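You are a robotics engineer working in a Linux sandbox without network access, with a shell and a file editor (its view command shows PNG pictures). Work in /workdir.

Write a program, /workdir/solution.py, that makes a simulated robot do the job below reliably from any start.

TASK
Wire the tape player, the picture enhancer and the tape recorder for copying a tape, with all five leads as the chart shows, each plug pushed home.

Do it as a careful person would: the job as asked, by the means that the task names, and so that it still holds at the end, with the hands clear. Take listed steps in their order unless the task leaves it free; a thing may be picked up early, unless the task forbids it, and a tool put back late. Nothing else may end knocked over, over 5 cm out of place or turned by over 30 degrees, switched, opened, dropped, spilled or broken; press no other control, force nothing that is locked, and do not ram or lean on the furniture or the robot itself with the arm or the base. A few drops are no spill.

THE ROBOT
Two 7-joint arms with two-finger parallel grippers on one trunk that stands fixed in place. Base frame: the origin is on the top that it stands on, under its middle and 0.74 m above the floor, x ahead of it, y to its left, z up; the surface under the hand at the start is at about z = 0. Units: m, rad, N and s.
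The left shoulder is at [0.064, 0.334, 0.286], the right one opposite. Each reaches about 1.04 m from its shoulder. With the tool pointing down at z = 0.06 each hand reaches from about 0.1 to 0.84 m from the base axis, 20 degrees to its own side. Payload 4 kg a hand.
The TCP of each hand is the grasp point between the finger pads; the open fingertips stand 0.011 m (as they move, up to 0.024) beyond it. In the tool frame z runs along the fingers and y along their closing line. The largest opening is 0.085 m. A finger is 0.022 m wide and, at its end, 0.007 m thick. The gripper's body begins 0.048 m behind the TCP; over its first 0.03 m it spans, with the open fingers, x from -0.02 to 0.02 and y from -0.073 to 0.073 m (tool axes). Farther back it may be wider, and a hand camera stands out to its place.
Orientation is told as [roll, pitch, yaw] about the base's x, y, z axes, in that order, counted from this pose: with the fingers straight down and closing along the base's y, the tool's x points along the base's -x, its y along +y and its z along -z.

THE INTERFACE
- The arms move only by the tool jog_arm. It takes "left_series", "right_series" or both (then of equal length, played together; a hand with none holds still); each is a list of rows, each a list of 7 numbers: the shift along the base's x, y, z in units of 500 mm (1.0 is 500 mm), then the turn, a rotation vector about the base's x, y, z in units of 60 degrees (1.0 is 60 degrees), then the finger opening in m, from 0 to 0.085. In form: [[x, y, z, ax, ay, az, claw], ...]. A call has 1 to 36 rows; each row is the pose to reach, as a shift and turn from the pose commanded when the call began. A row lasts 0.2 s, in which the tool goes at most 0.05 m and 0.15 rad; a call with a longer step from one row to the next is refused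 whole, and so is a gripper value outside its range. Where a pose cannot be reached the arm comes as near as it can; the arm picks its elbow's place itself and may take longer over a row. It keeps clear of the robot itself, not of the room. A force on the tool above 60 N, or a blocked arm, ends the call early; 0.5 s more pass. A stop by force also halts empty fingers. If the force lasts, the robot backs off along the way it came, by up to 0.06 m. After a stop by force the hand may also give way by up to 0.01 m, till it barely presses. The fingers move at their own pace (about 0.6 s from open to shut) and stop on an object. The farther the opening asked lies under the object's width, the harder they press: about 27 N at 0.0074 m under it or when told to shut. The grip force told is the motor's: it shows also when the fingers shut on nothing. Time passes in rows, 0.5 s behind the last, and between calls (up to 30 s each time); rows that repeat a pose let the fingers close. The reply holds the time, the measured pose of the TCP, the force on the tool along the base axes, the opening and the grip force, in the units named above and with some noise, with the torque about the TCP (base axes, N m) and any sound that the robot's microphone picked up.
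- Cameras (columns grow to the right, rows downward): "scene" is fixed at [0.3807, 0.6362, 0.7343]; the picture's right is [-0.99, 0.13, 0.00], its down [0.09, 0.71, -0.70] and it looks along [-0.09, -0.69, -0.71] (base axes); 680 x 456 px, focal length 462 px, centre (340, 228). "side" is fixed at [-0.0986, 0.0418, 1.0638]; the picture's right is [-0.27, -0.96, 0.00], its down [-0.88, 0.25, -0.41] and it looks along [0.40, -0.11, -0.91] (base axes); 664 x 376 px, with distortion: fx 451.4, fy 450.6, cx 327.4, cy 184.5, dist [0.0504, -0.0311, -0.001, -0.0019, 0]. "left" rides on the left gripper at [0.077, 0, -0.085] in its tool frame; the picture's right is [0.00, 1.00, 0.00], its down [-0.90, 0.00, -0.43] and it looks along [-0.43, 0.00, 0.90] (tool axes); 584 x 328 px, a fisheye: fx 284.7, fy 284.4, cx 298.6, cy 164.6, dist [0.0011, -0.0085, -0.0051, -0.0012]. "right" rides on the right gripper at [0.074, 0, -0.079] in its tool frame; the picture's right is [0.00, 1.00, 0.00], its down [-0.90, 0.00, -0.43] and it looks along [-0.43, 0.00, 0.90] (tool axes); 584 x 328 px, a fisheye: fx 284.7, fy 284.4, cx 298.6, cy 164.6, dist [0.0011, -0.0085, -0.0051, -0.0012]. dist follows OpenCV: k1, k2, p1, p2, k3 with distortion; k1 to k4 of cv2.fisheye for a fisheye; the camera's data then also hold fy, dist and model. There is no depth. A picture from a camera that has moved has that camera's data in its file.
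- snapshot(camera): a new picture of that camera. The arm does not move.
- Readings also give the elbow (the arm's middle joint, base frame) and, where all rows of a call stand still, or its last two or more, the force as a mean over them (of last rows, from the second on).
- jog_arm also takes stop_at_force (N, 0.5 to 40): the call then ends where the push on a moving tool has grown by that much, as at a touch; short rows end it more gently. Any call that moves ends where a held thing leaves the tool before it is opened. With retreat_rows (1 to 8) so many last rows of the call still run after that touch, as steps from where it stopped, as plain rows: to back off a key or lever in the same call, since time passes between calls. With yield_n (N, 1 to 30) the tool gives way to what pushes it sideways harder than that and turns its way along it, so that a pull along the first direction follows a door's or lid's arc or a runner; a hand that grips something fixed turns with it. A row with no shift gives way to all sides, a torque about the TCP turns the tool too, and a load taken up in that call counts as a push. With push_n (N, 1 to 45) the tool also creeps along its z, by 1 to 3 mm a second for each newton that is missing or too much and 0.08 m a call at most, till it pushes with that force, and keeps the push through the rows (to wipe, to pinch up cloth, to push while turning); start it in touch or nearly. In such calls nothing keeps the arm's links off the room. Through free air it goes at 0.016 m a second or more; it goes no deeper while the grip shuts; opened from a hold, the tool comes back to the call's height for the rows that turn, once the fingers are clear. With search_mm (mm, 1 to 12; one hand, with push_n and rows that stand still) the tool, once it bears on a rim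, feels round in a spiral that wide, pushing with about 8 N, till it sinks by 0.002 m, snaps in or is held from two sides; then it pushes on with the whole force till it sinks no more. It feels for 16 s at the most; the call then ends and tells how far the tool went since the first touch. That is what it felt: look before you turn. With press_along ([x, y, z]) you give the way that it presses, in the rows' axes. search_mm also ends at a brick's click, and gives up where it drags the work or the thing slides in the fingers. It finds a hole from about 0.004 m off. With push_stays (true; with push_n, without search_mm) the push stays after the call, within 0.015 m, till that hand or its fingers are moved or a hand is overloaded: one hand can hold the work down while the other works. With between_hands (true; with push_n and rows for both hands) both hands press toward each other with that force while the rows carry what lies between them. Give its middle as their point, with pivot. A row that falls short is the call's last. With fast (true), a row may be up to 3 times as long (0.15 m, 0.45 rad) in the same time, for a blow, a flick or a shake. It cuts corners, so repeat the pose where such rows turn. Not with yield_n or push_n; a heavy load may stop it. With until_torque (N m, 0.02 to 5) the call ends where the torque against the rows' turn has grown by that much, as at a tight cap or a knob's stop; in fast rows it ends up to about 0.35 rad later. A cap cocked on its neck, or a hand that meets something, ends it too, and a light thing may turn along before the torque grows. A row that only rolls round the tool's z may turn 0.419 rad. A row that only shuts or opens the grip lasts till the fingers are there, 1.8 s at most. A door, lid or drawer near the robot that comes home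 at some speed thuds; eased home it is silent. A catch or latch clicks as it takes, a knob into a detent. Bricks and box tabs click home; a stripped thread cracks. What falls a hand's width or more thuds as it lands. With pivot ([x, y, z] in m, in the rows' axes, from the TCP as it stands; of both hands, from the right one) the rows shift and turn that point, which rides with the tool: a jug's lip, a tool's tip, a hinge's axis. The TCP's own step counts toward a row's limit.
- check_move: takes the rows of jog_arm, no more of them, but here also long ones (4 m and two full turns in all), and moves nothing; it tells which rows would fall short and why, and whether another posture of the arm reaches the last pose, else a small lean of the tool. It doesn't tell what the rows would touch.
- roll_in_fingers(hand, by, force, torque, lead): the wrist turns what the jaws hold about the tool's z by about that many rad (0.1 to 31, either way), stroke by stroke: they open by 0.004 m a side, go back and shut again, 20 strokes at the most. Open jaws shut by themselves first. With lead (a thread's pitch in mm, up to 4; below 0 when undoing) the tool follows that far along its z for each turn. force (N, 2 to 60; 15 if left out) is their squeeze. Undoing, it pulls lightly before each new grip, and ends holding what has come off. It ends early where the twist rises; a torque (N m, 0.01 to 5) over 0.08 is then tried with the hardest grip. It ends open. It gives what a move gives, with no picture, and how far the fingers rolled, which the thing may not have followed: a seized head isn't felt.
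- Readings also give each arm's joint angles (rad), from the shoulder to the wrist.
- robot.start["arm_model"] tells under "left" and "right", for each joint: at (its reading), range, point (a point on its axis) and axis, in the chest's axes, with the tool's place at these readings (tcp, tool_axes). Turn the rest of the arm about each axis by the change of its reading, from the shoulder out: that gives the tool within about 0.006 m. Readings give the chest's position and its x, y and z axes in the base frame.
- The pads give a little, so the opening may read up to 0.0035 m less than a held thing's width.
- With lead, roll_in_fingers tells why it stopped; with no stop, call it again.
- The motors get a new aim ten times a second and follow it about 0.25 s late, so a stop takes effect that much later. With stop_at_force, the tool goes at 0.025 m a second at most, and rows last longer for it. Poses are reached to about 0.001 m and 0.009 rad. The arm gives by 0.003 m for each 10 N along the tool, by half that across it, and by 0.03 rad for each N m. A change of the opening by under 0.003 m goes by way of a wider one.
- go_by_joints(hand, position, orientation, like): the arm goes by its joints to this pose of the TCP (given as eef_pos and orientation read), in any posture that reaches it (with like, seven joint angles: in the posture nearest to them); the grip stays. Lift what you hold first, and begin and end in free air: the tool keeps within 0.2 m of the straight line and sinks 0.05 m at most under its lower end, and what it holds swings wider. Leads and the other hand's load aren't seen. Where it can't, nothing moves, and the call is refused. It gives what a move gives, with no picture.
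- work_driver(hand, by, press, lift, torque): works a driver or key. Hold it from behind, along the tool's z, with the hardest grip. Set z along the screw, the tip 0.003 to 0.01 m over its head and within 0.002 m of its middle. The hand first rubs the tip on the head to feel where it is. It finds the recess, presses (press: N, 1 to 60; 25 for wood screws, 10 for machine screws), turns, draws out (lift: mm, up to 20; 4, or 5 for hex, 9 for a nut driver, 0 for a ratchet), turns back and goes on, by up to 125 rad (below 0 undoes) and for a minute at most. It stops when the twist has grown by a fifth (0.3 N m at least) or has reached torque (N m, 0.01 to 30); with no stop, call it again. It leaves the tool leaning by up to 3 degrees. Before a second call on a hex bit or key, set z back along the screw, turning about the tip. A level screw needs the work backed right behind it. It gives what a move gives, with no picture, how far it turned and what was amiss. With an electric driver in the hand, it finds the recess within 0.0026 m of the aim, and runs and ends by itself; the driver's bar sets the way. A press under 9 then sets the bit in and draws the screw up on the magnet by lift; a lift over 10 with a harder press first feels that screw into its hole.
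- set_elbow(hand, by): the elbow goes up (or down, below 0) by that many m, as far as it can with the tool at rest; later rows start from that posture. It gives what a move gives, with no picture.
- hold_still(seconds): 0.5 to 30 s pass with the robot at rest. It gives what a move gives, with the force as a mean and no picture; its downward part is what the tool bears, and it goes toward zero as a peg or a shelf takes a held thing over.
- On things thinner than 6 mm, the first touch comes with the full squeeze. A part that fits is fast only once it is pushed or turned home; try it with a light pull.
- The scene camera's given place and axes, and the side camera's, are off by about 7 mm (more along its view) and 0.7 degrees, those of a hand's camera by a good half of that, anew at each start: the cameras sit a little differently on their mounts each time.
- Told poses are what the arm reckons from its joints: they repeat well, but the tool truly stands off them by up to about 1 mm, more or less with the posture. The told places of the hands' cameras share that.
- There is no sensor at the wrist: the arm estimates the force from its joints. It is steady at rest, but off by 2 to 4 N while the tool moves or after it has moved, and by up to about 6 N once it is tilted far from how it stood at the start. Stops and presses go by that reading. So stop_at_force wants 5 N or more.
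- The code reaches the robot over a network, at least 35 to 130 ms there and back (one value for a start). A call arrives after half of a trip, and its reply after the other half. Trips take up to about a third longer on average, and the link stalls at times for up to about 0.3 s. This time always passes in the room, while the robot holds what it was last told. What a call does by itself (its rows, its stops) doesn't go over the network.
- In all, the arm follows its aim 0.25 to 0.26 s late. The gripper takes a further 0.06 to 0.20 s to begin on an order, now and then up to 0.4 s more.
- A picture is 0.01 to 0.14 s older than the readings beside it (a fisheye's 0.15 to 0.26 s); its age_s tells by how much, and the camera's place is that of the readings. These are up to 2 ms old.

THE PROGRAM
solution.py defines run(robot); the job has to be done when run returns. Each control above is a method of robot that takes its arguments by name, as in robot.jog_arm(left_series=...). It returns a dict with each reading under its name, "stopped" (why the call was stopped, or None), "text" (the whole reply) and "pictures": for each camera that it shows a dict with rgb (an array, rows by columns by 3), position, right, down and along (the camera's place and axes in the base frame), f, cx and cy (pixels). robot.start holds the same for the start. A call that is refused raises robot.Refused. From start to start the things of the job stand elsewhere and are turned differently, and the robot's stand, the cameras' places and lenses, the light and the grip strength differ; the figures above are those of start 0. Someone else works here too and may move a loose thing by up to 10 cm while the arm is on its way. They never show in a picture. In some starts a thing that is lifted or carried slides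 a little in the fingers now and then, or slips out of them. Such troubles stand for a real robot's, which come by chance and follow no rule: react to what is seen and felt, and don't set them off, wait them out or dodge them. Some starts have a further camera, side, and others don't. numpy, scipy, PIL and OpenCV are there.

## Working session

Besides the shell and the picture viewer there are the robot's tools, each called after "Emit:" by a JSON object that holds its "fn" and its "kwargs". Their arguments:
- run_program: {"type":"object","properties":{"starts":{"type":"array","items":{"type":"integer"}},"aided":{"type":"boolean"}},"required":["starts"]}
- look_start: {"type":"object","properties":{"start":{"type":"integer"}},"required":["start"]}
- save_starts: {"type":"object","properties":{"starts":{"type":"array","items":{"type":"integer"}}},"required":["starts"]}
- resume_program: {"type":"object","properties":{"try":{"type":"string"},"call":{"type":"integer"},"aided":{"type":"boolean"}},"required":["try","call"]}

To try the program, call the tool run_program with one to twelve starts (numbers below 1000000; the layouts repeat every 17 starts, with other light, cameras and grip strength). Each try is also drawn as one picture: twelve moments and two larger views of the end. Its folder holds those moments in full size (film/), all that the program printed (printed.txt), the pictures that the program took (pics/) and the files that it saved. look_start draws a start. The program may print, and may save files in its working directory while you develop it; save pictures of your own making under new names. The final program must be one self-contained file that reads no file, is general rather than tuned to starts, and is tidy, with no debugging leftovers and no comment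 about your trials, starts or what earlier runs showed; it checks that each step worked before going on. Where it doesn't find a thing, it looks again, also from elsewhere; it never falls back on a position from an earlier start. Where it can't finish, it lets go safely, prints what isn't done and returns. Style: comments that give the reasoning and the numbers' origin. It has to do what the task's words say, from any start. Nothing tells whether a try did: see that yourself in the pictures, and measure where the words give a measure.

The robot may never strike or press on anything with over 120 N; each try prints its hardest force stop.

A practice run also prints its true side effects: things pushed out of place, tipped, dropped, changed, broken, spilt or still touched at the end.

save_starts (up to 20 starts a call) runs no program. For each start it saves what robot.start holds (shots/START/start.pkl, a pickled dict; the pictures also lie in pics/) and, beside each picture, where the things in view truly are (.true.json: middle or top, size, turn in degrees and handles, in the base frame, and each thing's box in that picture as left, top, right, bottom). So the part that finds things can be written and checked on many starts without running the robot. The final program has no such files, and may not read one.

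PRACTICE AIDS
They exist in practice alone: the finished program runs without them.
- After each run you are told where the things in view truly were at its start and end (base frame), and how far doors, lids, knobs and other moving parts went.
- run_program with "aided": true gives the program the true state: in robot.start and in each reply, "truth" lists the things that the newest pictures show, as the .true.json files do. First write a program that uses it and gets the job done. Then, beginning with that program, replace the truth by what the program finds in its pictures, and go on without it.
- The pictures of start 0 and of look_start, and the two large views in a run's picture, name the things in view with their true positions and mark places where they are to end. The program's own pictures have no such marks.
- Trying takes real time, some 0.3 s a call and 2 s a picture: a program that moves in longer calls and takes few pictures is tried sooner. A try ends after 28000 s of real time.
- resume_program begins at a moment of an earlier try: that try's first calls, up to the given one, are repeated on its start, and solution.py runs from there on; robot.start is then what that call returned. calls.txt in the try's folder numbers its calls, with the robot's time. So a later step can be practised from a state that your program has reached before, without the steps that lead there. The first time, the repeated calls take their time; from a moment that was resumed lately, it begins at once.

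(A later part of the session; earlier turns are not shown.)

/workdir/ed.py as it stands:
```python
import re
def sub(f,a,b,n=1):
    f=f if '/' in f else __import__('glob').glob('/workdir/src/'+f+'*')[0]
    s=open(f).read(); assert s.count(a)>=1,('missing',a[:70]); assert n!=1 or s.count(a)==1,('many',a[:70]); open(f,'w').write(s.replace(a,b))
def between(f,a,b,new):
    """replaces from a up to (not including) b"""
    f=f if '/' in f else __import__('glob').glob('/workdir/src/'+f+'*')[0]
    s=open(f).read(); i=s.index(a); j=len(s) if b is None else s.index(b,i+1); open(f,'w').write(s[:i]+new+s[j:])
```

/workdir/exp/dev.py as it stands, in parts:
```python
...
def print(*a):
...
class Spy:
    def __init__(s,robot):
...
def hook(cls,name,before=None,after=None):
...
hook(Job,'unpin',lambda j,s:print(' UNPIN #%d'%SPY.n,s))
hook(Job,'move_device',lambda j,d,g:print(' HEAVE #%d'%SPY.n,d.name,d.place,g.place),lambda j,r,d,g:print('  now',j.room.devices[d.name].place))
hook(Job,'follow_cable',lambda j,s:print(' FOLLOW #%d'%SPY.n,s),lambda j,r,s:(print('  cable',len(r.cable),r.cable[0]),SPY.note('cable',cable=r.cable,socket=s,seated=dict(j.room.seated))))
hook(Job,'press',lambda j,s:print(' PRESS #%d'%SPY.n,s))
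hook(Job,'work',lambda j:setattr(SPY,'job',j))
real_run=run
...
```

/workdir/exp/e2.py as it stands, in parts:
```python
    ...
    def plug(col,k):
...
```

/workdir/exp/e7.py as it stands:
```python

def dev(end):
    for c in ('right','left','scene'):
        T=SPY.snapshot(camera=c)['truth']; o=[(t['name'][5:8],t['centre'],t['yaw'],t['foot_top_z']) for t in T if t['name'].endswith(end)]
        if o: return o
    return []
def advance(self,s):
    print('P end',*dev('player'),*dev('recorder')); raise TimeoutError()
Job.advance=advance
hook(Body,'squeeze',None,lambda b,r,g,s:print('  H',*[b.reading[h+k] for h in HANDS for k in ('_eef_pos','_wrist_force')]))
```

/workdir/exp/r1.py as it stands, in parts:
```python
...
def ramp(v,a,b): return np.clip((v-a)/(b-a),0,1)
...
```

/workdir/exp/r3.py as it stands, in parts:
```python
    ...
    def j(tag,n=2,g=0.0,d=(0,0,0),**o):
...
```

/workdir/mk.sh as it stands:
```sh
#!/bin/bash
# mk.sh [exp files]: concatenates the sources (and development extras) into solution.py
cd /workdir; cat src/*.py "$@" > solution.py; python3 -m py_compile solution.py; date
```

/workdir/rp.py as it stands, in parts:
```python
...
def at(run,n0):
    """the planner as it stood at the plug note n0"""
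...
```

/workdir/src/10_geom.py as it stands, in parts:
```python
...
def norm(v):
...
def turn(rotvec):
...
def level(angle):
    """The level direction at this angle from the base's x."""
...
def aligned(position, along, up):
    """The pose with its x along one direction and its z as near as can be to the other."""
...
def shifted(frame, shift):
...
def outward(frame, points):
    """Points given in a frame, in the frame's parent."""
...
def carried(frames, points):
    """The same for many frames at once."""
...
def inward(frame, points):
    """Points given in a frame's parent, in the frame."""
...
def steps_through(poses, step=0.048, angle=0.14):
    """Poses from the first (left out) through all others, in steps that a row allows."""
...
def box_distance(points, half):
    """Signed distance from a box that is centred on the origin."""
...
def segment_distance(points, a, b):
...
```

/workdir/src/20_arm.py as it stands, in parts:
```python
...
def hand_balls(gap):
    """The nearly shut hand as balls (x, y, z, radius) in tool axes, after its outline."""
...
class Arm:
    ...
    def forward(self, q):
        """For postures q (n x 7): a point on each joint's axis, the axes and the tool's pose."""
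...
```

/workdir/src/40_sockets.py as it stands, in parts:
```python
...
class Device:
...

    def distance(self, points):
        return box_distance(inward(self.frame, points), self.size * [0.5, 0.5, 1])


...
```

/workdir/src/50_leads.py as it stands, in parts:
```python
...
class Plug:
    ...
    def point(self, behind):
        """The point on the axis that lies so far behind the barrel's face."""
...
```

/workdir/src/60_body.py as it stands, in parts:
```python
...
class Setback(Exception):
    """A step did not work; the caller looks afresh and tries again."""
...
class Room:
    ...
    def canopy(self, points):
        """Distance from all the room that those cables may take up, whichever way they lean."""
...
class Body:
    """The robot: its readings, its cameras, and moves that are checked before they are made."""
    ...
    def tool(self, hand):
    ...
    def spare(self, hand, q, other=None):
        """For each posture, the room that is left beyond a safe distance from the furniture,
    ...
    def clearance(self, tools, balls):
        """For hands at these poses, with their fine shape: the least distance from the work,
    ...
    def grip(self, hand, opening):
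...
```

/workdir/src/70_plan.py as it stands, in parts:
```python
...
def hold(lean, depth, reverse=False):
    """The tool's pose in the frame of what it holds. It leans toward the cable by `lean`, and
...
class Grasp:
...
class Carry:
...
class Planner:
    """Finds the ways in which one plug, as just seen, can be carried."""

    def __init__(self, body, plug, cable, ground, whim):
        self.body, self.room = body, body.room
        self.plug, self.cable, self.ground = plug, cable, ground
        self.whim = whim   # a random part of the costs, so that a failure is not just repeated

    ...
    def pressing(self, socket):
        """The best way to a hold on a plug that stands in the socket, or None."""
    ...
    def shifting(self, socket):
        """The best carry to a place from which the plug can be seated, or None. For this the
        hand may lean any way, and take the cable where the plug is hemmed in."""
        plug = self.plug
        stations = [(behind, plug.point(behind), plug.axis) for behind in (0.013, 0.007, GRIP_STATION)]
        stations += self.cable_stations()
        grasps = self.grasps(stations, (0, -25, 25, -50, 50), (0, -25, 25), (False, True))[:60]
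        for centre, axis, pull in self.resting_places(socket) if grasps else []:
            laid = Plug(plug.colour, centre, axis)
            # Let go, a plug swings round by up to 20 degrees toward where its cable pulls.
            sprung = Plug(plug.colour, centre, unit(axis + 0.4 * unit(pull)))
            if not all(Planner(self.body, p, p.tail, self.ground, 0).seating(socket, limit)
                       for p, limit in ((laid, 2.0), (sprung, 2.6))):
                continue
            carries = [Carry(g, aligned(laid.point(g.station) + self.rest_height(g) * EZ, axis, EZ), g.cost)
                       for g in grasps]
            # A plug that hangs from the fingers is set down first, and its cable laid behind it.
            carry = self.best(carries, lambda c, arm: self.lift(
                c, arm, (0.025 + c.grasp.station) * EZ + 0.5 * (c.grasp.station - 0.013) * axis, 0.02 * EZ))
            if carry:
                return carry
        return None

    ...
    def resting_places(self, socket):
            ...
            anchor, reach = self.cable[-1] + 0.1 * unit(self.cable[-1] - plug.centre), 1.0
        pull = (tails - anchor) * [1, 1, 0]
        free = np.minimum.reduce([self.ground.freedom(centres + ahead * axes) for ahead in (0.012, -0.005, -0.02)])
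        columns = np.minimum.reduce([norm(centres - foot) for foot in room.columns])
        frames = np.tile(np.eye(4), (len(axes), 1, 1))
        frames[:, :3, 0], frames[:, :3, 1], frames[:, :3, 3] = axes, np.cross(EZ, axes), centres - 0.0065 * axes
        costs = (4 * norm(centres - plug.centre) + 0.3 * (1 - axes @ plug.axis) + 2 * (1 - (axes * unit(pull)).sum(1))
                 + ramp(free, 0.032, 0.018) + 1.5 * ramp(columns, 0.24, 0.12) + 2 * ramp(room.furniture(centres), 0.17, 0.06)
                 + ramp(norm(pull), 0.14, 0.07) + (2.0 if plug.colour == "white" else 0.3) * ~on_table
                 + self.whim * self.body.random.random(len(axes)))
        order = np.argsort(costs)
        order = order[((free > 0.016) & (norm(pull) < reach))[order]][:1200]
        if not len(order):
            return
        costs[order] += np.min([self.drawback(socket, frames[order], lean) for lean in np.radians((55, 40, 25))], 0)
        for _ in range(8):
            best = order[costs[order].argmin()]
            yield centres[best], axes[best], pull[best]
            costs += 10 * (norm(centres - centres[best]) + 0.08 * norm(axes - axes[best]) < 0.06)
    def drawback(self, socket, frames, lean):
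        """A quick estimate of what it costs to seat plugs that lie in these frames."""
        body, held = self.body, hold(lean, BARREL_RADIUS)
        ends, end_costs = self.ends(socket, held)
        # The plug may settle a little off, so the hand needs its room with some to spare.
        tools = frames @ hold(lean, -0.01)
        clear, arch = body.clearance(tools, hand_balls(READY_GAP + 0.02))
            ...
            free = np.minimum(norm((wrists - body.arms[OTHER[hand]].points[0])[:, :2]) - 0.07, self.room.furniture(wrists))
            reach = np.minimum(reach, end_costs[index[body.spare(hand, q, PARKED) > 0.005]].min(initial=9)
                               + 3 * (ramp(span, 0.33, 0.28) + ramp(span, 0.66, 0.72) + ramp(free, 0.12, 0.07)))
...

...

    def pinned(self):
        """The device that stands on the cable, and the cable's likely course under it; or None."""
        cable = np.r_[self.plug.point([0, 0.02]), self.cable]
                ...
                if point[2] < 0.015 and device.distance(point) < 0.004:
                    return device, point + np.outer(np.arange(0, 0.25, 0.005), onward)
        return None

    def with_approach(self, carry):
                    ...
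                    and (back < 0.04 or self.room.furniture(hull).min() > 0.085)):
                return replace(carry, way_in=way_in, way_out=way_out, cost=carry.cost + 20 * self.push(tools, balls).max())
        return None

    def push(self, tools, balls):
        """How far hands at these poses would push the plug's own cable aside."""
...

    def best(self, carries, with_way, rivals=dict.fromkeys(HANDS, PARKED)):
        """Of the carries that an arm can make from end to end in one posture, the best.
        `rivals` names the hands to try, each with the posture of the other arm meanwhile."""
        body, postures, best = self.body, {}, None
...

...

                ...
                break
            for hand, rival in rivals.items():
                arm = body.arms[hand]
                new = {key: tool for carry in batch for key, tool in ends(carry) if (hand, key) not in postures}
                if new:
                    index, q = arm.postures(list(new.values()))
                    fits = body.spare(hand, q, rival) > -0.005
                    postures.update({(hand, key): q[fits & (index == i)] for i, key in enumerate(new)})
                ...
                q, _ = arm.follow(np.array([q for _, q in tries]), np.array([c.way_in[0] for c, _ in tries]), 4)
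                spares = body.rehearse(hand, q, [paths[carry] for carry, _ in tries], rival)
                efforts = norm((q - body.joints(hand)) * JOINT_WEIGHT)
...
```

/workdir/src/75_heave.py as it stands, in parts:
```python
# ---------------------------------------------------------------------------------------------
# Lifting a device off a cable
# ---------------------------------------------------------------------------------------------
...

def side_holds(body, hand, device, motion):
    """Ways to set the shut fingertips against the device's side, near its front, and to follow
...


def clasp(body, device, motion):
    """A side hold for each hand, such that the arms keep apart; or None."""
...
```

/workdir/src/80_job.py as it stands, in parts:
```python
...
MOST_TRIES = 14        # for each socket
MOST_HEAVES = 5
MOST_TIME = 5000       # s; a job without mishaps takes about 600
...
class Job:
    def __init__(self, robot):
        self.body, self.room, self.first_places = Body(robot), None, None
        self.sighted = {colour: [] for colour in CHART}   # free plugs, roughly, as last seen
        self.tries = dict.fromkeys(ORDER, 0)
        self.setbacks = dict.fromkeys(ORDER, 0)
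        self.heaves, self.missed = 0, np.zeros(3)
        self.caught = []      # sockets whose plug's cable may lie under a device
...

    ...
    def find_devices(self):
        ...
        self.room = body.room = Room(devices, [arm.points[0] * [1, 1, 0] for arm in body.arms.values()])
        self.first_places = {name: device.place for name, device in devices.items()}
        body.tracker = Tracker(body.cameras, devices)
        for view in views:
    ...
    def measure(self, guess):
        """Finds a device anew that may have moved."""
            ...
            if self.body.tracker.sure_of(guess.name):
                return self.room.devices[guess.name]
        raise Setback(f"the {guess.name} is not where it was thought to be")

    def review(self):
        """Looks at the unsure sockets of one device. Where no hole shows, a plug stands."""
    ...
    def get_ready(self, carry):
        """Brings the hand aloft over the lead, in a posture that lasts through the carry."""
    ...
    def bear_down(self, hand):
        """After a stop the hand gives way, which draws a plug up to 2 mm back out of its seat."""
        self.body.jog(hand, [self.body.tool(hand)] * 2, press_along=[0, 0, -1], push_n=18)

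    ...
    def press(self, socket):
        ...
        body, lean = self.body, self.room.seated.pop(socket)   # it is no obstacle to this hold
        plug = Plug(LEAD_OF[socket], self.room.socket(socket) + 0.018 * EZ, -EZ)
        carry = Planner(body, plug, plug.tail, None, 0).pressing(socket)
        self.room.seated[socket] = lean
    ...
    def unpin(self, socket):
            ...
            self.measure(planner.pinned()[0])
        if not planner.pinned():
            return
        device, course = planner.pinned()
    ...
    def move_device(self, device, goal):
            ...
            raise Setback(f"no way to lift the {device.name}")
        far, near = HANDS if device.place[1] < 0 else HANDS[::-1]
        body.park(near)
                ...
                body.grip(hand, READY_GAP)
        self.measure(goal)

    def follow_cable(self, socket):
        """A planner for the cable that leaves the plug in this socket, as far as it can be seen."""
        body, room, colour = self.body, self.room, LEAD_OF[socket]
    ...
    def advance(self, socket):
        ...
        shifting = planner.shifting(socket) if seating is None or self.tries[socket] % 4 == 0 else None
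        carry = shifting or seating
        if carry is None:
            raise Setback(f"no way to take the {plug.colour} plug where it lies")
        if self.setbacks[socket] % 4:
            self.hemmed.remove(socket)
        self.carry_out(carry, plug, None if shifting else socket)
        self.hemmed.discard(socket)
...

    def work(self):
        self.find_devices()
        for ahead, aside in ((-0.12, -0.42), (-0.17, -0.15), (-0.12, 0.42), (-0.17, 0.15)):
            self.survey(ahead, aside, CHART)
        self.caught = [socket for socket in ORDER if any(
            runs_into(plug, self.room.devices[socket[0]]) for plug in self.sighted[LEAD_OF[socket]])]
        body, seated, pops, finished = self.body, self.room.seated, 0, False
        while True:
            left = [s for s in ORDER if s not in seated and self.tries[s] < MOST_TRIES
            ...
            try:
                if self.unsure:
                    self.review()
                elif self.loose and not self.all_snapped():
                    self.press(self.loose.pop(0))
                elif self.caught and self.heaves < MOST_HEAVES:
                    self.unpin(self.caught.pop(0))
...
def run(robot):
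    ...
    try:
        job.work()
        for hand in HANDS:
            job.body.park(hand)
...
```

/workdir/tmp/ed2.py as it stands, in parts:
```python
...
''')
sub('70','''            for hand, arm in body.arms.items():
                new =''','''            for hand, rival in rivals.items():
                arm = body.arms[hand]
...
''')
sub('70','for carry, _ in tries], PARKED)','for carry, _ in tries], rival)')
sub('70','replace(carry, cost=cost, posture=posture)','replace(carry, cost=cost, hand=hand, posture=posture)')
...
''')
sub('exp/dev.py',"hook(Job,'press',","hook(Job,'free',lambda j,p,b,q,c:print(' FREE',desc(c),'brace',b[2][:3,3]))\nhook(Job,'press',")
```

View /workdir/tmp/a.png

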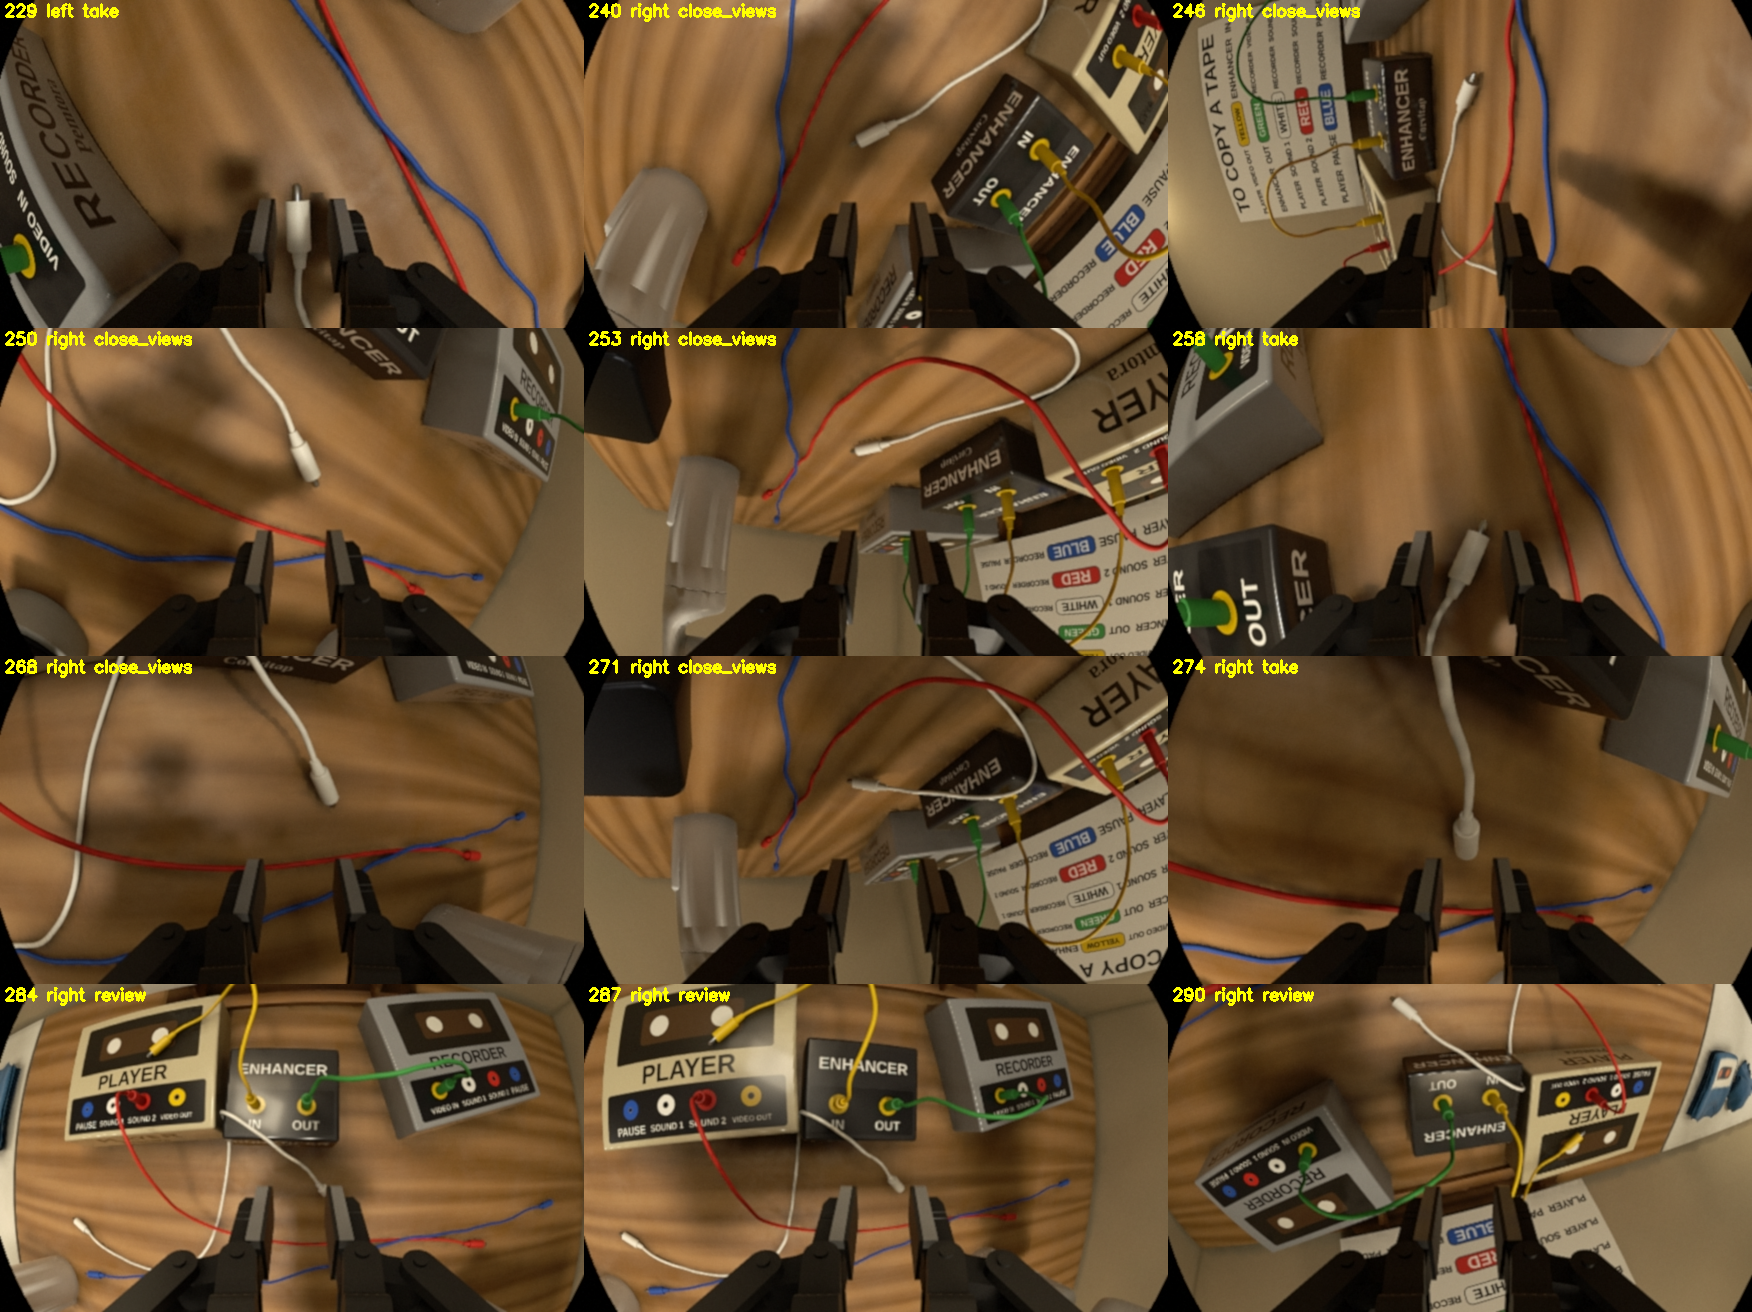

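```bash
cd /workdir && export OMP_NUM_THREADS=1 OPENBLAS_NUM_THREADS=1; python3 - <<'E'
from ed import *
# --- planner
sub('70','''    def __init__(self, body, plug, cable, ground, whim):''','''    def __init__(self, body, plug=None, cable=-EZ[None], ground=None, whim=0.0):''')
sub('70','''(0, -25, 25, -50, 50), (0, -25, 25), (False, True))[:60]''','''(0, -25, 25, -50, 50), (0, -25, 25, -38, 38), (False, True))[:80]''')
sub('70','''                 + ramp(norm(pull), 0.14, 0.07) + (2.0 if plug.colour == "white" else 0.3) * ~on_table
''','''                 + ramp(norm(pull), 0.14, 0.07) + (2.0 if plug.colour == "white" else 0.3) * ~on_table
                 + 3 * on_table * ramp(room.chart[0] - centres[:, 0], 0.31, 0.26)   # round a device's corner
''')
sub('70','''                return replace(carry, way_in=way_in, way_out=way_out, cost=carry.cost + 20 * self.push(tools, balls).max())''',
'''                # The camera and the wrist would hook a cable that they came up under.
                hooks = HAND_HULL[2:6]
                under = hooks[:, 3] - self.room.canopy(carried([grasp.tool, last], hooks[:, :3]))
                cost = 20 * self.push(tools, balls).max() + 8 * under.max(1).clip(0).sum()
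                return replace(carry, way_in=way_in, way_out=way_out, cost=carry.cost + cost)''')
sub('70','''    def best(self, carries, with_way, rivals=dict.fromkeys(HANDS, PARKED)):
        """Of the carries that an arm can make from end to end in one posture, the best.
        `rivals` names the hands to try, each with the posture of the other arm meanwhile."""''','''    def best(self, carries, with_way):
        """Of the carries that an arm can make from end to end in one posture, the best."""''')
sub('70','''            for hand, rival in rivals.items():
                arm = body.arms[hand]
''','''            for hand, arm in body.arms.items():
''')
sub('70','body.spare(hand, q, rival)','body.spare(hand, q, PARKED)')
sub('70','for carry, _ in tries], rival)','for carry, _ in tries], PARKED)')
sub('70','''    def pinned(self):''','''    def shoving(self, device, spot, push):
        """The best way to push a spot on the device's front with the shut fingertips, or None."""
        out, balls, carries = -device.frame[:3, 0], hand_balls(0.0), []
        others = [d for d in self.room.devices.values() if d.name != device.name]
        for slant, lean, reverse in itertools.product(np.radians((0, -20, 20, -40, 40)),
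                                                      np.radians((45, 60, 72)), (False, True)):
            frame = aligned(spot, turn(slant * out) @ -EZ, out)
            grasp = Grasp(frame, hold(lean, -0.006, reverse), 0, 0.0, (slant, lean, reverse), abs(slant))
            pushed = shifted(frame @ hold(lean, 0, reverse), push)
            centres = outward(pushed, balls[:, :3])
            if all((other.distance(centres) > balls[:, 3] + 0.005).all() for other in others):
                arch = self.body.clearance([grasp.tool, pushed], balls)[1].max()
                carries.append(Carry(grasp, frame, grasp.cost + 25 * arch, way=[pushed]))
        return self.best(carries, lambda carry, arm: carry)

    def pinned(self):''')
# --- places
between('75','# Lifting a device off a cable','def side_holds','''# Moving a device back
# ---------------------------------------------------------------------------------------------
# A device may stand on a lead. Pulled, the cable would only wedge behind a foot; so both hands
# raise the device's front and set it down just behind the cable. One hand shoves a device that
# leaves the fingers no room at a plug, or that a cable has dragged forward.

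FOOT_INSET = 0.015     # of a device's feet from its edges


def runs_into(plug, device):
    """Whether the plug lies on the table beside the device, with its cable heading for it."""
    beside = inward(device.frame, plug.centre)[0] > -device.size[0] / 2 - 0.01
    return (plug.match > 0.3 and plug.centre[2] < 0.02 and beside
            and device.distance(plug.point(np.arange(0.03, 0.2, 0.01))).min() < 0.01)


def stands_between(plugs, device):
    """Whether the device reaches the straight line between a lead's plugs."""
    ends = [plug.centre for plug in plugs if plug.match > 0.3 and plug.centre[2] < 0.02]
    return any(segment_distance(device.outline(), *pair).min() < 0.012
               for pair in itertools.combinations(ends, 2))


def shove_offset(device, push, spin):
    """How far to the left of its middle a device is to be shoved, to go back and turn so. Its
    feet resist turning as a ring does that runs through them."""
    return -norm(device.size[:2] / 2 - FOOT_INSET) ** 2 * spin / push


def place_behind(room, device, first, balls, heaved):
    """The device at the place that best clears the balls (x, y, z, radius), within 0.04 m and
    0.38 rad of where it stood at first (0.05 m and 0.52 rad are allowed), and off its neighbours
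    and the chart. None if that is not worth a move."""
    others = [d for d in room.devices.values() if d is not device]

    def cost(moved):
        outline, away = moved.outline(), moved.place - first
        crowding = (ramp(min(d.distance(outline).min() for d in others), 0.015, 0.005)
                    + ramp(box_distance(outline - room.chart, (0.05, 0.21, 1)).min(), 0, -0.015))
        return ((balls[:, 3] - moved.distance(balls[:, :3])).max(initial=0) + 0.03 * crowding
                + 0.3 * norm(away[:2]) + 0.02 * abs(away[2])
                + 5 * max(norm(away[:2]) - 0.04, 0) + max(abs(away[2]) - 0.38, 0))

    def after(push, spin):
        """In a heave the back feet slide straight on, as a barrow's wheels roll: to skid them
        sideways would take more grip than the pads have. In a shove the middle does so."""
        axle = heaved * (device.size[0] / 2 - FOOT_INSET)
        shift = np.array([axle, push, -axle]) @ level(device.place[2] + spin * np.array([0, 0.5, 1]))
        return Device(device.name, *(device.place + shift + spin * EZ))

    def can_do(push, spin):
        if heaved:
            return push >= 0.1 * abs(spin)
        return abs(shove_offset(device, push, spin)) < device.size[1] / 2 - FOOT_INSET

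    moves = itertools.product(np.arange(0.002, 0.04, 0.002), np.radians(np.arange(-18, 19)))
    best = min((after(*move) for move in moves if can_do(*move)), key=cost)
    return best if best.apart(device) > 0.01 else None


''')
sub('40','''    def distance(self, points):
        return box''','''    def apart(self, other):
        """How far this place and another of the device differ, at the corner where it is most."""
        return norm(self.outline() - other.outline()).max()

    def distance(self, points):
        return box''')
sub('70','''        """The device that stands on the cable, and the cable's likely course under it; or None."""''','''        """The device that stands on the cable, and the cable's likely course under it as balls;
        or None. The further on, the less sure that course is, and the less room it is given."""''')
sub('70','''                    return device, point + np.outer(np.arange(0, 0.25, 0.005), onward)''','''                    gone = np.arange(0, 0.25, 0.005)
                    return device, np.c_[point + np.outer(gone, onward), 0.016 - 0.1 * gone]''')
# --- job
between('80','''        if not planner.pinned():
            return''','''        far, near = HANDS if device''','''        pinned = planner.pinned()
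        if pinned and (self.heave(*pinned) or self.shove(*pinned)):
            self.caught.insert(0, socket)

    def make_room(self, plug):
        """Shoves a device back that stands too close to the plug; tells whether it did."""
        balls = np.c_[plug.point([0, 0.02, 0.04]), [0.045] * 3]   # what a skewed hand needs
        return plug.centre[2] < 0.035 and any(
            self.shove(device, balls) for device in self.room.devices.values()
            if device.distance(plug.centre) < 0.035)

    def put_back(self, device):
        """A cable has dragged the device along, which may have strained the plugs as well."""
        seated, away = set(self.room.seated), device.place - self.first_places[device.name]
        self.left_at[device.name] = device
        for socket in seated & {(device.name, label) for label in device.sockets}:
            self.strained |= seated & {socket, PARTNER[socket]}
        if norm(away[:2]) > 0.035 or abs(away[2]) > 0.33:
            self.shove(device, np.empty((0, 4)))

    def shove(self, device, balls):
        """Shoves the device back, off the balls; tells whether there was a way to do so."""
        body = self.body
        goal = place_behind(self.room, device, self.first_places[device.name], balls, heaved=False)
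        if goal is None or self.device_moves >= MOST_DEVICE_MOVES:
            return False
        move = goal.place - device.place
        spot = device.size * [-0.5, 0, 1] + [0, shove_offset(device, norm(move[:2]), move[2]), -0.028]
        start, end = outward(device.frame, spot), outward(goal.frame, spot)
        # The fingers rub upward, which takes the weight off the front feet.
        carry = Planner(body).shoving(device, start, end - start + 0.014 * EZ)
        if carry is None:
            return False
        self.device_moves += 1
        self.get_ready(carry)
        hand = carry.hand
        try:
            body.grip(hand, 0.0)
            if body.move(hand, *carry.way_in, step=0.01, stop_at_force=10):
                raise Setback("the fingers came down on something")
            for _ in range(2):   # the second makes up for what the arm gave in the first
                body.jog(hand, steps_through([body.tool(hand), *carry.way], 0.005), stop_at_force=35)
        finally:
            body.jog(hand, steps_through([body.tool(hand), *carry.way_in[1::-1]], 0.015))
            body.grip(hand, READY_GAP)
        self.measure(goal)
        return True

    def heave(self, device, balls):
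        """Lifts the device back, off the balls; tells whether there was a way to do so."""
        goal = place_behind(self.room, device, self.first_places[device.name], balls, heaved=True)
        if goal is None:
            return False
        body, motion = self.body, goal.frame @ np.linalg.inv(device.frame)
        holds = clasp(body, device, motion)
        if holds is None:
            return False
        self.device_moves += 1
''')
sub('80','''        self.measure(goal)

    def follow_cable''','''        self.measure(goal)
        return True

    def follow_cable''')
sub('80','''                return self.room.devices[guess.name]
''','''                self.left_at[guess.name] = self.room.devices[guess.name]
                return
''')
sub('80','MOST_HEAVES = 5','MOST_DEVICE_MOVES = 8')
sub('80','''        self.body, self.room, self.first_places = Body(robot), None, None
''','''        self.body, self.room = Body(robot), None
        self.first_places, self.left_at = {}, {}   # of the devices
''')
sub('80','self.heaves, self.missed = 0','self.device_moves, self.missed = 0')
sub('80','''        self.first_places = {name: device.place for name, device in devices.items()}
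''','')
sub('80','''        plug = Plug(LEAD_OF[socket], self.room.socket(socket) + 0.018 * EZ, -EZ)
        carry = Planner(body, plug, plug.tail, None, 0).pressing(socket)''','''        carry = Planner(body).pressing(socket)''')
sub('80','''        self.body.jog(hand, [self.body.tool(hand)] * 2, press_along=[0, 0, -1], push_n=18)''','''        self.body.jog(hand, [self.body.tool(hand)] * 4, press_along=[0, 0, -1], push_n=18)''')
sub('80','''        carry = shifting or seating
        if carry is None:''','''        carry = shifting or seating
        # A hold far along the cable often fails, and leaves the plug to chance.
        if (carry is None or carry.cost > 2.5 and carry.grasp.station > PLUG_LENGTH) and self.make_room(plug):
            self.hemmed.remove(socket)
            return
        if carry is None:''')
between('80','''        self.caught = [socket for socket in ORDER if any(''','''        body, seated, pops''','''        devices, sighted = self.room.devices, self.sighted
        self.first_places = {name: device.place for name, device in devices.items()}
        self.left_at = dict(devices)
        self.caught = [socket for socket in ORDER if any(
            runs_into(plug, devices[socket[0]]) for plug in sighted[LEAD_OF[socket]])]
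        self.caught += [socket for socket in ORDER if socket not in self.caught and any(
            stands_between(sighted[LEAD_OF[socket]], device) for device in devices.values())]
''')
sub('80','''            try:
                if self.unsure:
                    self.review()
''','''            dragged = [d for d in devices.values() if d.apart(self.left_at[d.name]) > 0.012]
            try:
                if self.unsure:
                    self.review()
                elif dragged:
                    self.put_back(dragged[0])
''')
sub('80','self.caught and self.heaves < MOST_HEAVES','self.caught and self.device_moves < MOST_DEVICE_MOVES - 2')
sub('exp/dev.py','''hook(Job,'move_device',lambda j,d,g:print(' HEAVE #%d'%SPY.n,d.name,d.place,g.place),lambda j,r,d,g:print('  now',j.room.devices[d.name].place))''',
'''for n in ('heave','shove'): hook(Job,n,lambda j,d,g,n=n:print(' %s #%d'%(n.upper(),SPY.n),d.name,d.place,getattr(place_behind(j.room,d,j.first_places[d.name],g,n=='heave'),'place',None)),lambda j,r,d,g:print('  now',r,j.room.devices[d.name].place))
hook(Job,'put_back',lambda j,d:print(' DRAGGED #%d'%SPY.n,d.name,j.left_at[d.name].place,d.place))
hook(Planner,'shoving',None,lambda p,c,d,s,u:print('  shoving',s,u,c and (c.hand,np.degrees(c.grasp.kind),c.cost)))''')
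E
cat sm.py; cat > t14.py <<'E'
from rp import *
for a in sys.argv[1:]:
    run,n=a.split(':'); b,P,s,V=at(run,int(n)); plug=P.plug
    t=time.time(); c=P.shifting(s); print(a,'shift',c and (np.degrees(c.grasp.kind[1:4]),c.grasp.station,c.cost),'%.1f'%(time.time()-t))
    balls = np.c_[plug.point([0, 0.02, 0.04]), [0.045] * 3]
    for d in b.room.devices.values():
        if d.distance(plug.centre)<.035:
            t=time.time(); goal=place_behind(b.room,d,d.place,balls,False); print(' ',d.name,d.distance(plug.centre),d.place,goal and (goal.place,goal.distance(plug.centre)))
            move = goal.place - d.place
            spot = d.size * [-0.5, 0, 1] + [0, shove_offset(d, norm(move[:2]), move[2]), -0.028]
            st,en=outward(d.frame, spot), outward(goal.frame, spot)
            c=Planner(b).shoving(d,st,en-st+.014*EZ); print(' ',spot,en-st,c and (c.hand,np.degrees(c.grasp.kind),c.cost),'%.1f'%(time.time()-t))
E
python3 t14.py 33.30:200 33.30:412 > tmp/o1 2>&1 & python3 t14.py 33.16:177 33.50:178 > tmp/o2 2>&1; wait; cat tmp/o1 tmp/o2; grep -h PLUG runs/033_start30/log.txt | tail -2;  grep -h PLUG runs/033_start50/log.txt | tail -9
```

```text
import sys,re,glob
# sm.py run start[:upto] ...: one line for each try that wasn't a plain first-go seating
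for a in sys.argv[2:] or sorted((d.split('start')[1] for d in glob.glob('runs/%03d_*'%int(sys.argv[1]))),key=int):
    s,_,up=a.partition(':'); T=open('runs/%03d_start%s/log.txt'%(int(sys.argv[1]),s)).read(); print('START',s)
    for blk in T.split('\n== ')[1:]:
        h=blk.split('\n')[0]; n=int(h.split()[0][1:])
        if up and n>int(up): break
        o=['#%d'%n,h.split()[2],re.search(r"\('(\w)",h)[1]+h.split()[-1]]
        m=re.search(r'PLUG #\d+ \[(.*?)\] head (\S+) tilt (\S+) match (\S+)',blk)
        if m: o.append('(%s) h%s t%s'%(' '.join('%.0f'%(float(x)*1000) for x in m[1].split()),m[2],m[3]))
        g=blk.count('  guess')
        if g>2: o.append('g%d'%g)
        for m in re.finditer(r'(SEAT|SHIFT|FREE) (\w)\w* roll (\S+) lean (\S+) skew (\S+) rev (\S+) st 0.(\S+) side (\S+) to \[(.*?)\] cost (\S+)',blk):
            o.append('%s %s r%s l%s k%s'%m.groups()[:5]+(' st%d>(%s)'%(int(m[7]),' '.join('%.0f'%(float(x)*1000) for x in m[9].split())) if m[1]!='SEAT' else '')+' s%s c%.1f'%(m[8],float(m[10])))
        sb=re.findall(r'^Setback: (.*)',blk,re.M); o+=['!'+re.sub(r'the |, do not.*','',x)[:28] for x in sb]
        if re.search('heard:.*pop',blk): o.append('POP')
        if ' PRESS' in blk: o.append('PRESS%d'%blk.count(' PRESS'))
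        if ' FOLLOW' in blk: o.append('FOLLOW')
        if sb or 'SHIFT' in blk or 'FREE' in blk or 'POP' in o or 'FOLLOW' in o or g>2: print(' ',*o)
33.30:200 shift None 0.2
  recorder 0.01944988220215088 [ 0.5135 -0.2552  0.0528] (array([ 0.5355, -0.2533,  0.1226]), np.float64(0.048678595408712805))
  [-0.095  -0.0587  0.047 ] [ 0.0266 -0.0043 -0.    ] ('left', array([ 0.    , 72.    , 57.2958]), np.float64(0.3230351745408808)) 0.2
Traceback (most recent call last):
  File "/workdir/t14.py", line 3, in <module>
    run,n=a.split(':'); b,P,s,V=at(run,int(n)); plug=P.plug
                        ^^^^^^^
TypeError: cannot unpack non-iterable NoneType object
33.16:177 shift (array([ 0., 50., 38.]), 0.007, np.float64(2.9522874652589617)) 5.6
Traceback (most recent call last):
  File "/workdir/t14.py", line 3, in <module>
    run,n=a.split(':'); b,P,s,V=at(run,int(n)); plug=P.plug
                        ^^^^^^^
TypeError: cannot unpack non-iterable NoneType object
 PLUG #360 [0.2592 0.3704 0.0065] head 89 tilt 0 match 0.84 err [ 0.2 -2.6 -0.5] yaw 141.0 tilt 90
 PLUG #417 [ 0.404  -0.2428  0.0065] head -89 tilt 0 match 0.59 err [ 1.   0.2 -0.5] yaw -5.0 tilt 90
 PLUG #138 [0.2964 0.3729 0.0065] head 77 tilt 0 match 0.90 err [0.4 0.9 0.5] yaw -11.0 tilt 90
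 PLUG #158 [0.4481 0.4504 0.0065] head 85 tilt 0 match 0.57 err [ 1.1  0.4 -0.5] yaw 157.0 tilt 90
 PLUG #180 [ 0.3891 -0.2079  0.0065] head -94 tilt 0 match 0.59 err [-0.9  0.1 -0.5] yaw 176.0 tilt 90
 PLUG #225 [ 0.3895 -0.2084  0.0065] head -94 tilt 0 match 0.66 err [-0.5 -0.4 -0.5] yaw 176.0 tilt 90
 PLUG #251 [ 0.3873 -0.22    0.0065] head -90 tilt 0 match 0.65 err [-1.7 -0.  -0.5] yaw 180.0 tilt 90
 PLUG #273 [ 0.2765 -0.0631  0.0116] head -105 tilt -26 match 0.46 err [-1.5 -1.1 -0.4] yaw 176.0 tilt 63
 PLUG #296 [ 0.1911 -0.2681  0.0065] head -96 tilt 0 match 0.90 err [-0.9 -0.1 -0.5] yaw 173.0 tilt 90
 PLUG #318 [0.2297 0.2851 0.0065] head 116 tilt 0 match 0.82 err [-0.3 -0.9 -0.5] yaw -153.0 tilt 90
 PLUG #349 [ 0.3145 -0.3851  0.0065] head -100 tilt 0 match 0.80 err [-0.5  1.9 -0.5] yaw -11.0 tilt 90
```

```bash
cd /workdir && export OMP_NUM_THREADS=1 OPENBLAS_NUM_THREADS=1; python3 - <<'E'
from ed import *
sub('80','''        # A hold far along the cable often fails, and leaves the plug to chance.
        if (carry is None or carry.cost > 2.5 and carry.grasp.station > PLUG_LENGTH) and self.make_room(plug):''',
'''        # A hold that is much askew or far along the cable often fails.
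        if not seating and (not shifting or shifting.cost > 2.6) and self.make_room(plug):''')
sub('80','if device.distance(plug.centre) < 0.035)','if device.distance(plug.centre) < 0.04)')
sub('80','''    def work(self):
        self.find_devices()''','''    def look_around(self):
        self.find_devices()''')
sub('80','''        body, seated, pops, finished = self.body, self.room.seated, 0, False
''','''
    def work(self):
        body, devices, seated = self.body, self.room.devices, self.room.seated
        pops, finished = body.pops, False
''')
sub('80','''        job.work()
''','''        job.look_around()
        job.work()
''')
sub('exp/dev.py',"hook(Job,'work',","hook(Job,'look_around',")
s=open('sm.py').read()
s=s.replace("    for blk in T.split('\\n== ')[1:]:","""    def mv(blk): return ['%s %s %s'%(m[1],m[2][:3],'no' if m[4]=='False' else '(%d %d %d)'%tuple((float(y)-float(x))*k for x,y,k in zip(m[3].split(),m[5].split(),(1000,1000,57.3)))) for m in re.finditer(r' (HEAVE|SHOVE) #\\d+ (\\w+) \\[(.*?)\\].*?  now (\\w+) \\[(.*?)\\]',blk,re.S)]+['DRAGGED']*blk.count(' DRAGGED')
    b0=T.split('\\n== ')[0]
    if ' UNPIN' in b0: print('  unpin',b0.count(' UNPIN'),*mv(b0),*re.findall(r'^Setback: (.*)',b0,re.M))
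    for blk in T.split('\\n== ')[1:]:""").replace("        if sb or 'SHIFT'","        o+=mv(blk)\n        if sb or mv(blk) or 'SHIFT'")
open('sm.py','w').write(s)
E
cat > exp/e8.py <<'E'

_work=Job.work
def work(self):
    _work(self); print('EXTRA #%d'%SPY.n)
    if time.time()-SPY.t0<2400: self.strained=set(ORDER[:4]); _work(self)
Job.work=work
E
echo "LIMIT=3600" > exp/lim.py; ./mk.sh exp/dev.py exp/lim.py exp/e7.py
```

```text
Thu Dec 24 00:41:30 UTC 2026
```

Emit:
{"fn": "run_program", "kwargs": {"starts": [16,33,50,67], "aided": true}}

```text
start 16: the program ran to its end; ended at 177 s after 94 calls; force stops 0; side effects: none; picture: runs/035_start16/film.png
truly, at the start (base frame, m): yellow lead middle [0.362, 0.202, 0.002]; yellow plug middle [0.372, 0.374, 0.007], turned 0.0 degrees; yellow plug middle [0.353, 0.031, 0.007], turned 2.0 degrees; green lead middle [0.36, -0.263, 0.002]; green plug middle [0.376, -0.092, 0.007], turned 0.0 degrees; green plug middle [0.344, -0.434, 0.007], turned -2.0 degrees; white lead middle [0.421, 0.119, 0.002]; white plug middle [0.448, 0.45, 0.007], turned 174.0 degrees; white plug middle [0.394, -0.211, 0.006], turned -3.0 degrees; red lead middle [0.249, 0.045, 0.002]; red plug middle [0.296, 0.372, 0.006], turned -11.0 degrees; red plug middle [0.192, -0.278, 0.007], turned 173.0 degrees; blue lead middle [0.238, -0.08, 0.003]; blue plug middle [0.219, 0.312, 0.007], turned 160.0 degrees; blue plug middle [0.299, -0.472, 0.006], turned 6.0 degrees; tape recorder middle [0.517, -0.256, 0.038], turned -89.0 degrees
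truly, at the end (base frame, m): yellow lead middle [0.362, 0.202, 0.002]; yellow plug middle [0.372, 0.374, 0.007], turned 0.0 degrees; yellow plug middle [0.353, 0.031, 0.007], turned 2.0 degrees; green lead middle [0.36, -0.263, 0.002]; green plug middle [0.376, -0.092, 0.007], turned 0.0 degrees; green plug middle [0.344, -0.434, 0.007], turned -2.0 degrees; white lead middle [0.421, 0.119, 0.002]; white plug middle [0.447, 0.45, 0.007], turned 57.0 degrees; white plug middle [0.393, -0.211, 0.007], turned -1.0 degrees; red lead middle [0.249, 0.045, 0.002]; red plug middle [0.296, 0.372, 0.006], turned -11.0 degrees; red plug middle [0.192, -0.278, 0.007], turned 173.0 degrees; blue lead middle [0.238, -0.08, 0.003]; blue plug middle [0.219, 0.312, 0.007], turned 160.0 degrees; blue plug middle [0.299, -0.472, 0.006], turned 6.0 degrees; tape recorder middle [0.517, -0.256, 0.038], turned -89.0 degrees
ile "solution.py", line 2323, in advance
    print('P end',*dev('player'),*dev('recorder')); raise TimeoutError()
                                                    ^^^^^^^^^^^^^^^^^^^^
TimeoutError

seated 0 tries [1, 0, 0, 0, 0, 0, 0, 0, 0, 0] wall 395

start 33: the program ran to its end; ended at 179 s after 94 calls; force stops 0; side effects: none; picture: runs/035_start33/film.png
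truly, at the start (base frame, m): yellow lead middle [0.362, 0.202, 0.002]; yellow plug middle [0.372, 0.374, 0.007], turned 0.0 degrees; yellow plug middle [0.353, 0.031, 0.007], turned 2.0 degrees; green lead middle [0.36, -0.263, 0.002]; green plug middle [0.376, -0.092, 0.007], turned 0.0 degrees; green plug middle [0.344, -0.434, 0.007], turned -2.0 degrees; white lead middle [0.421, 0.119, 0.002]; white plug middle [0.448, 0.449, 0.007], turned 174.0 degrees; white plug middle [0.394, -0.211, 0.006], turned -3.0 degrees; red lead middle [0.249, 0.045, 0.002]; red plug middle [0.296, 0.372, 0.006], turned -11.0 degrees; red plug middle [0.192, -0.278, 0.007], turned 173.0 degrees; blue lead middle [0.238, -0.08, 0.003]; blue plug middle [0.219, 0.312, 0.007], turned 160.0 degrees; blue plug middle [0.299, -0.472, 0.006], turned 6.0 degrees; tape player middle [0.512, 0.223, 0.038], turned -89.0 degrees
truly, at the end (base frame, m): yellow lead middle [0.362, 0.202, 0.002]; yellow plug middle [0.372, 0.374, 0.007], turned 0.0 degrees; yellow plug middle [0.353, 0.031, 0.007], turned 2.0 degrees; green lead middle [0.36, -0.263, 0.002]; green plug middle [0.376, -0.092, 0.007], turned 0.0 degrees; green plug middle [0.344, -0.434, 0.007], turned -2.0 degrees; white lead middle [0.421, 0.119, 0.002]; white plug middle [0.448, 0.449, 0.007], turned 24.0 degrees; white plug middle [0.393, -0.211, 0.007], turned -1.0 degrees; red lead middle [0.249, 0.045, 0.002]; red plug middle [0.296, 0.372, 0.006], turned -11.0 degrees; red plug middle [0.192, -0.278, 0.007], turned 173.0 degrees; blue lead middle [0.238, -0.08, 0.003]; blue plug middle [0.219, 0.312, 0.007], turned 160.0 degrees; blue plug middle [0.299, -0.472, 0.006], turned 6.0 degrees; tape recorder middle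 [0.517, -0.256, 0.038], turned -89.0 degrees
ile "solution.py", line 2323, in advance
    print('P end',*dev('player'),*dev('recorder')); raise TimeoutError()
                                                    ^^^^^^^^^^^^^^^^^^^^
TimeoutError

seated 0 tries [1, 0, 0, 0, 0, 0, 0, 0, 0, 0] wall 410

start 50: the program ran to its end; ended at 101 s after 62 calls; force stops 0; side effects: none; picture: runs/035_start50/film.png
truly, at the start (base frame, m): yellow lead middle [0.362, 0.202, 0.002]; yellow plug middle [0.372, 0.374, 0.007], turned 0.0 degrees; yellow plug middle [0.353, 0.031, 0.007], turned 2.0 degrees; green lead middle [0.36, -0.263, 0.002]; green plug middle [0.376, -0.092, 0.007], turned 0.0 degrees; green plug middle [0.344, -0.434, 0.007], turned -2.0 degrees; white lead middle [0.421, 0.119, 0.002]; white plug middle [0.448, 0.45, 0.007], turned 174.0 degrees; white plug middle [0.394, -0.211, 0.006], turned -3.0 degrees; red lead middle [0.249, 0.045, 0.002]; red plug middle [0.296, 0.372, 0.006], turned -11.0 degrees; red plug middle [0.192, -0.278, 0.007], turned 173.0 degrees; blue lead middle [0.238, -0.08, 0.003]; blue plug middle [0.219, 0.312, 0.007], turned 160.0 degrees; blue plug middle [0.299, -0.472, 0.006], turned 6.0 degrees; tape recorder middle [0.517, -0.256, 0.038], turned -89.0 degrees
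truly, at the end (base frame, m): yellow lead middle [0.362, 0.202, 0.002]; yellow plug middle [0.372, 0.374, 0.007], turned 0.0 degrees; yellow plug middle [0.353, 0.031, 0.007], turned 2.0 degrees; green lead middle [0.36, -0.263, 0.002]; green plug middle [0.376, -0.092, 0.007], turned 0.0 degrees; green plug middle [0.344, -0.434, 0.007], turned -2.0 degrees; white lead middle [0.421, 0.119, 0.002]; white plug middle [0.447, 0.45, 0.007], turned 161.0 degrees; white plug middle [0.394, -0.211, 0.007], turned -3.0 degrees; red lead middle [0.249, 0.045, 0.002]; red plug middle [0.296, 0.372, 0.006], turned -11.0 degrees; red plug middle [0.192, -0.278, 0.007], turned 173.0 degrees; blue lead middle [0.238, -0.08, 0.003]; blue plug middle [0.219, 0.312, 0.007], turned 160.0 degrees; blue plug middle [0.299, -0.472, 0.006], turned 6.0 degrees; picture enhancer middle [0.473, -0.017, 0.031], turned -92.0 degrees
ile "solution.py", line 2323, in advance
    print('P end',*dev('player'),*dev('recorder')); raise TimeoutError()
                                                    ^^^^^^^^^^^^^^^^^^^^
TimeoutError

seated 0 tries [1, 0, 0, 0, 0, 0, 0, 0, 0, 0] wall 250

start 67: the program ran to its end; ended at 99 s after 62 calls; force stops 0; side effects: none; picture: runs/035_start67/film.png
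truly, at the start (base frame, m): yellow lead middle [0.362, 0.202, 0.002]; yellow plug middle [0.372, 0.374, 0.007], turned 0.0 degrees; yellow plug middle [0.353, 0.031, 0.007], turned 2.0 degrees; green lead middle [0.36, -0.263, 0.002]; green plug middle [0.376, -0.092, 0.007], turned 0.0 degrees; green plug middle [0.344, -0.434, 0.007], turned -2.0 degrees; white lead middle [0.421, 0.119, 0.002]; white plug middle [0.448, 0.45, 0.007], turned 174.0 degrees; white plug middle [0.394, -0.211, 0.006], turned -3.0 degrees; red lead middle [0.249, 0.045, 0.002]; red plug middle [0.296, 0.372, 0.006], turned -11.0 degrees; red plug middle [0.192, -0.278, 0.007], turned 173.0 degrees; blue lead middle [0.238, -0.08, 0.003]; blue plug middle [0.219, 0.312, 0.007], turned 160.0 degrees; blue plug middle [0.299, -0.472, 0.006], turned 6.0 degrees; tape recorder middle [0.517, -0.256, 0.038], turned -89.0 degrees
truly, at the end (base frame, m): yellow lead middle [0.362, 0.202, 0.002]; yellow plug middle [0.372, 0.374, 0.007], turned 0.0 degrees; yellow plug middle [0.353, 0.031, 0.007], turned 2.0 degrees; green lead middle [0.36, -0.263, 0.002]; green plug middle [0.376, -0.092, 0.007], turned 0.0 degrees; green plug middle [0.344, -0.434, 0.007], turned -2.0 degrees; white lead middle [0.421, 0.119, 0.002]; white plug middle [0.447, 0.45, 0.007], turned 161.0 degrees; white plug middle [0.394, -0.211, 0.007], turned -3.0 degrees; red lead middle [0.249, 0.045, 0.002]; red plug middle [0.296, 0.372, 0.006], turned -11.0 degrees; red plug middle [0.192, -0.278, 0.007], turned 173.0 degrees; blue lead middle [0.238, -0.08, 0.003]; blue plug middle [0.219, 0.312, 0.007], turned 160.0 degrees; blue plug middle [0.299, -0.472, 0.006], turned 6.0 degrees; picture enhancer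 middle [0.473, -0.017, 0.031], turned -92.0 degrees
ile "solution.py", line 2323, in advance
    print('P end',*dev('player'),*dev('recorder')); raise TimeoutError()
                                                    ^^^^^^^^^^^^^^^^^^^^
TimeoutError

seated 0 tries [1, 0, 0, 0, 0, 0, 0, 0, 0, 0] wall 245
```

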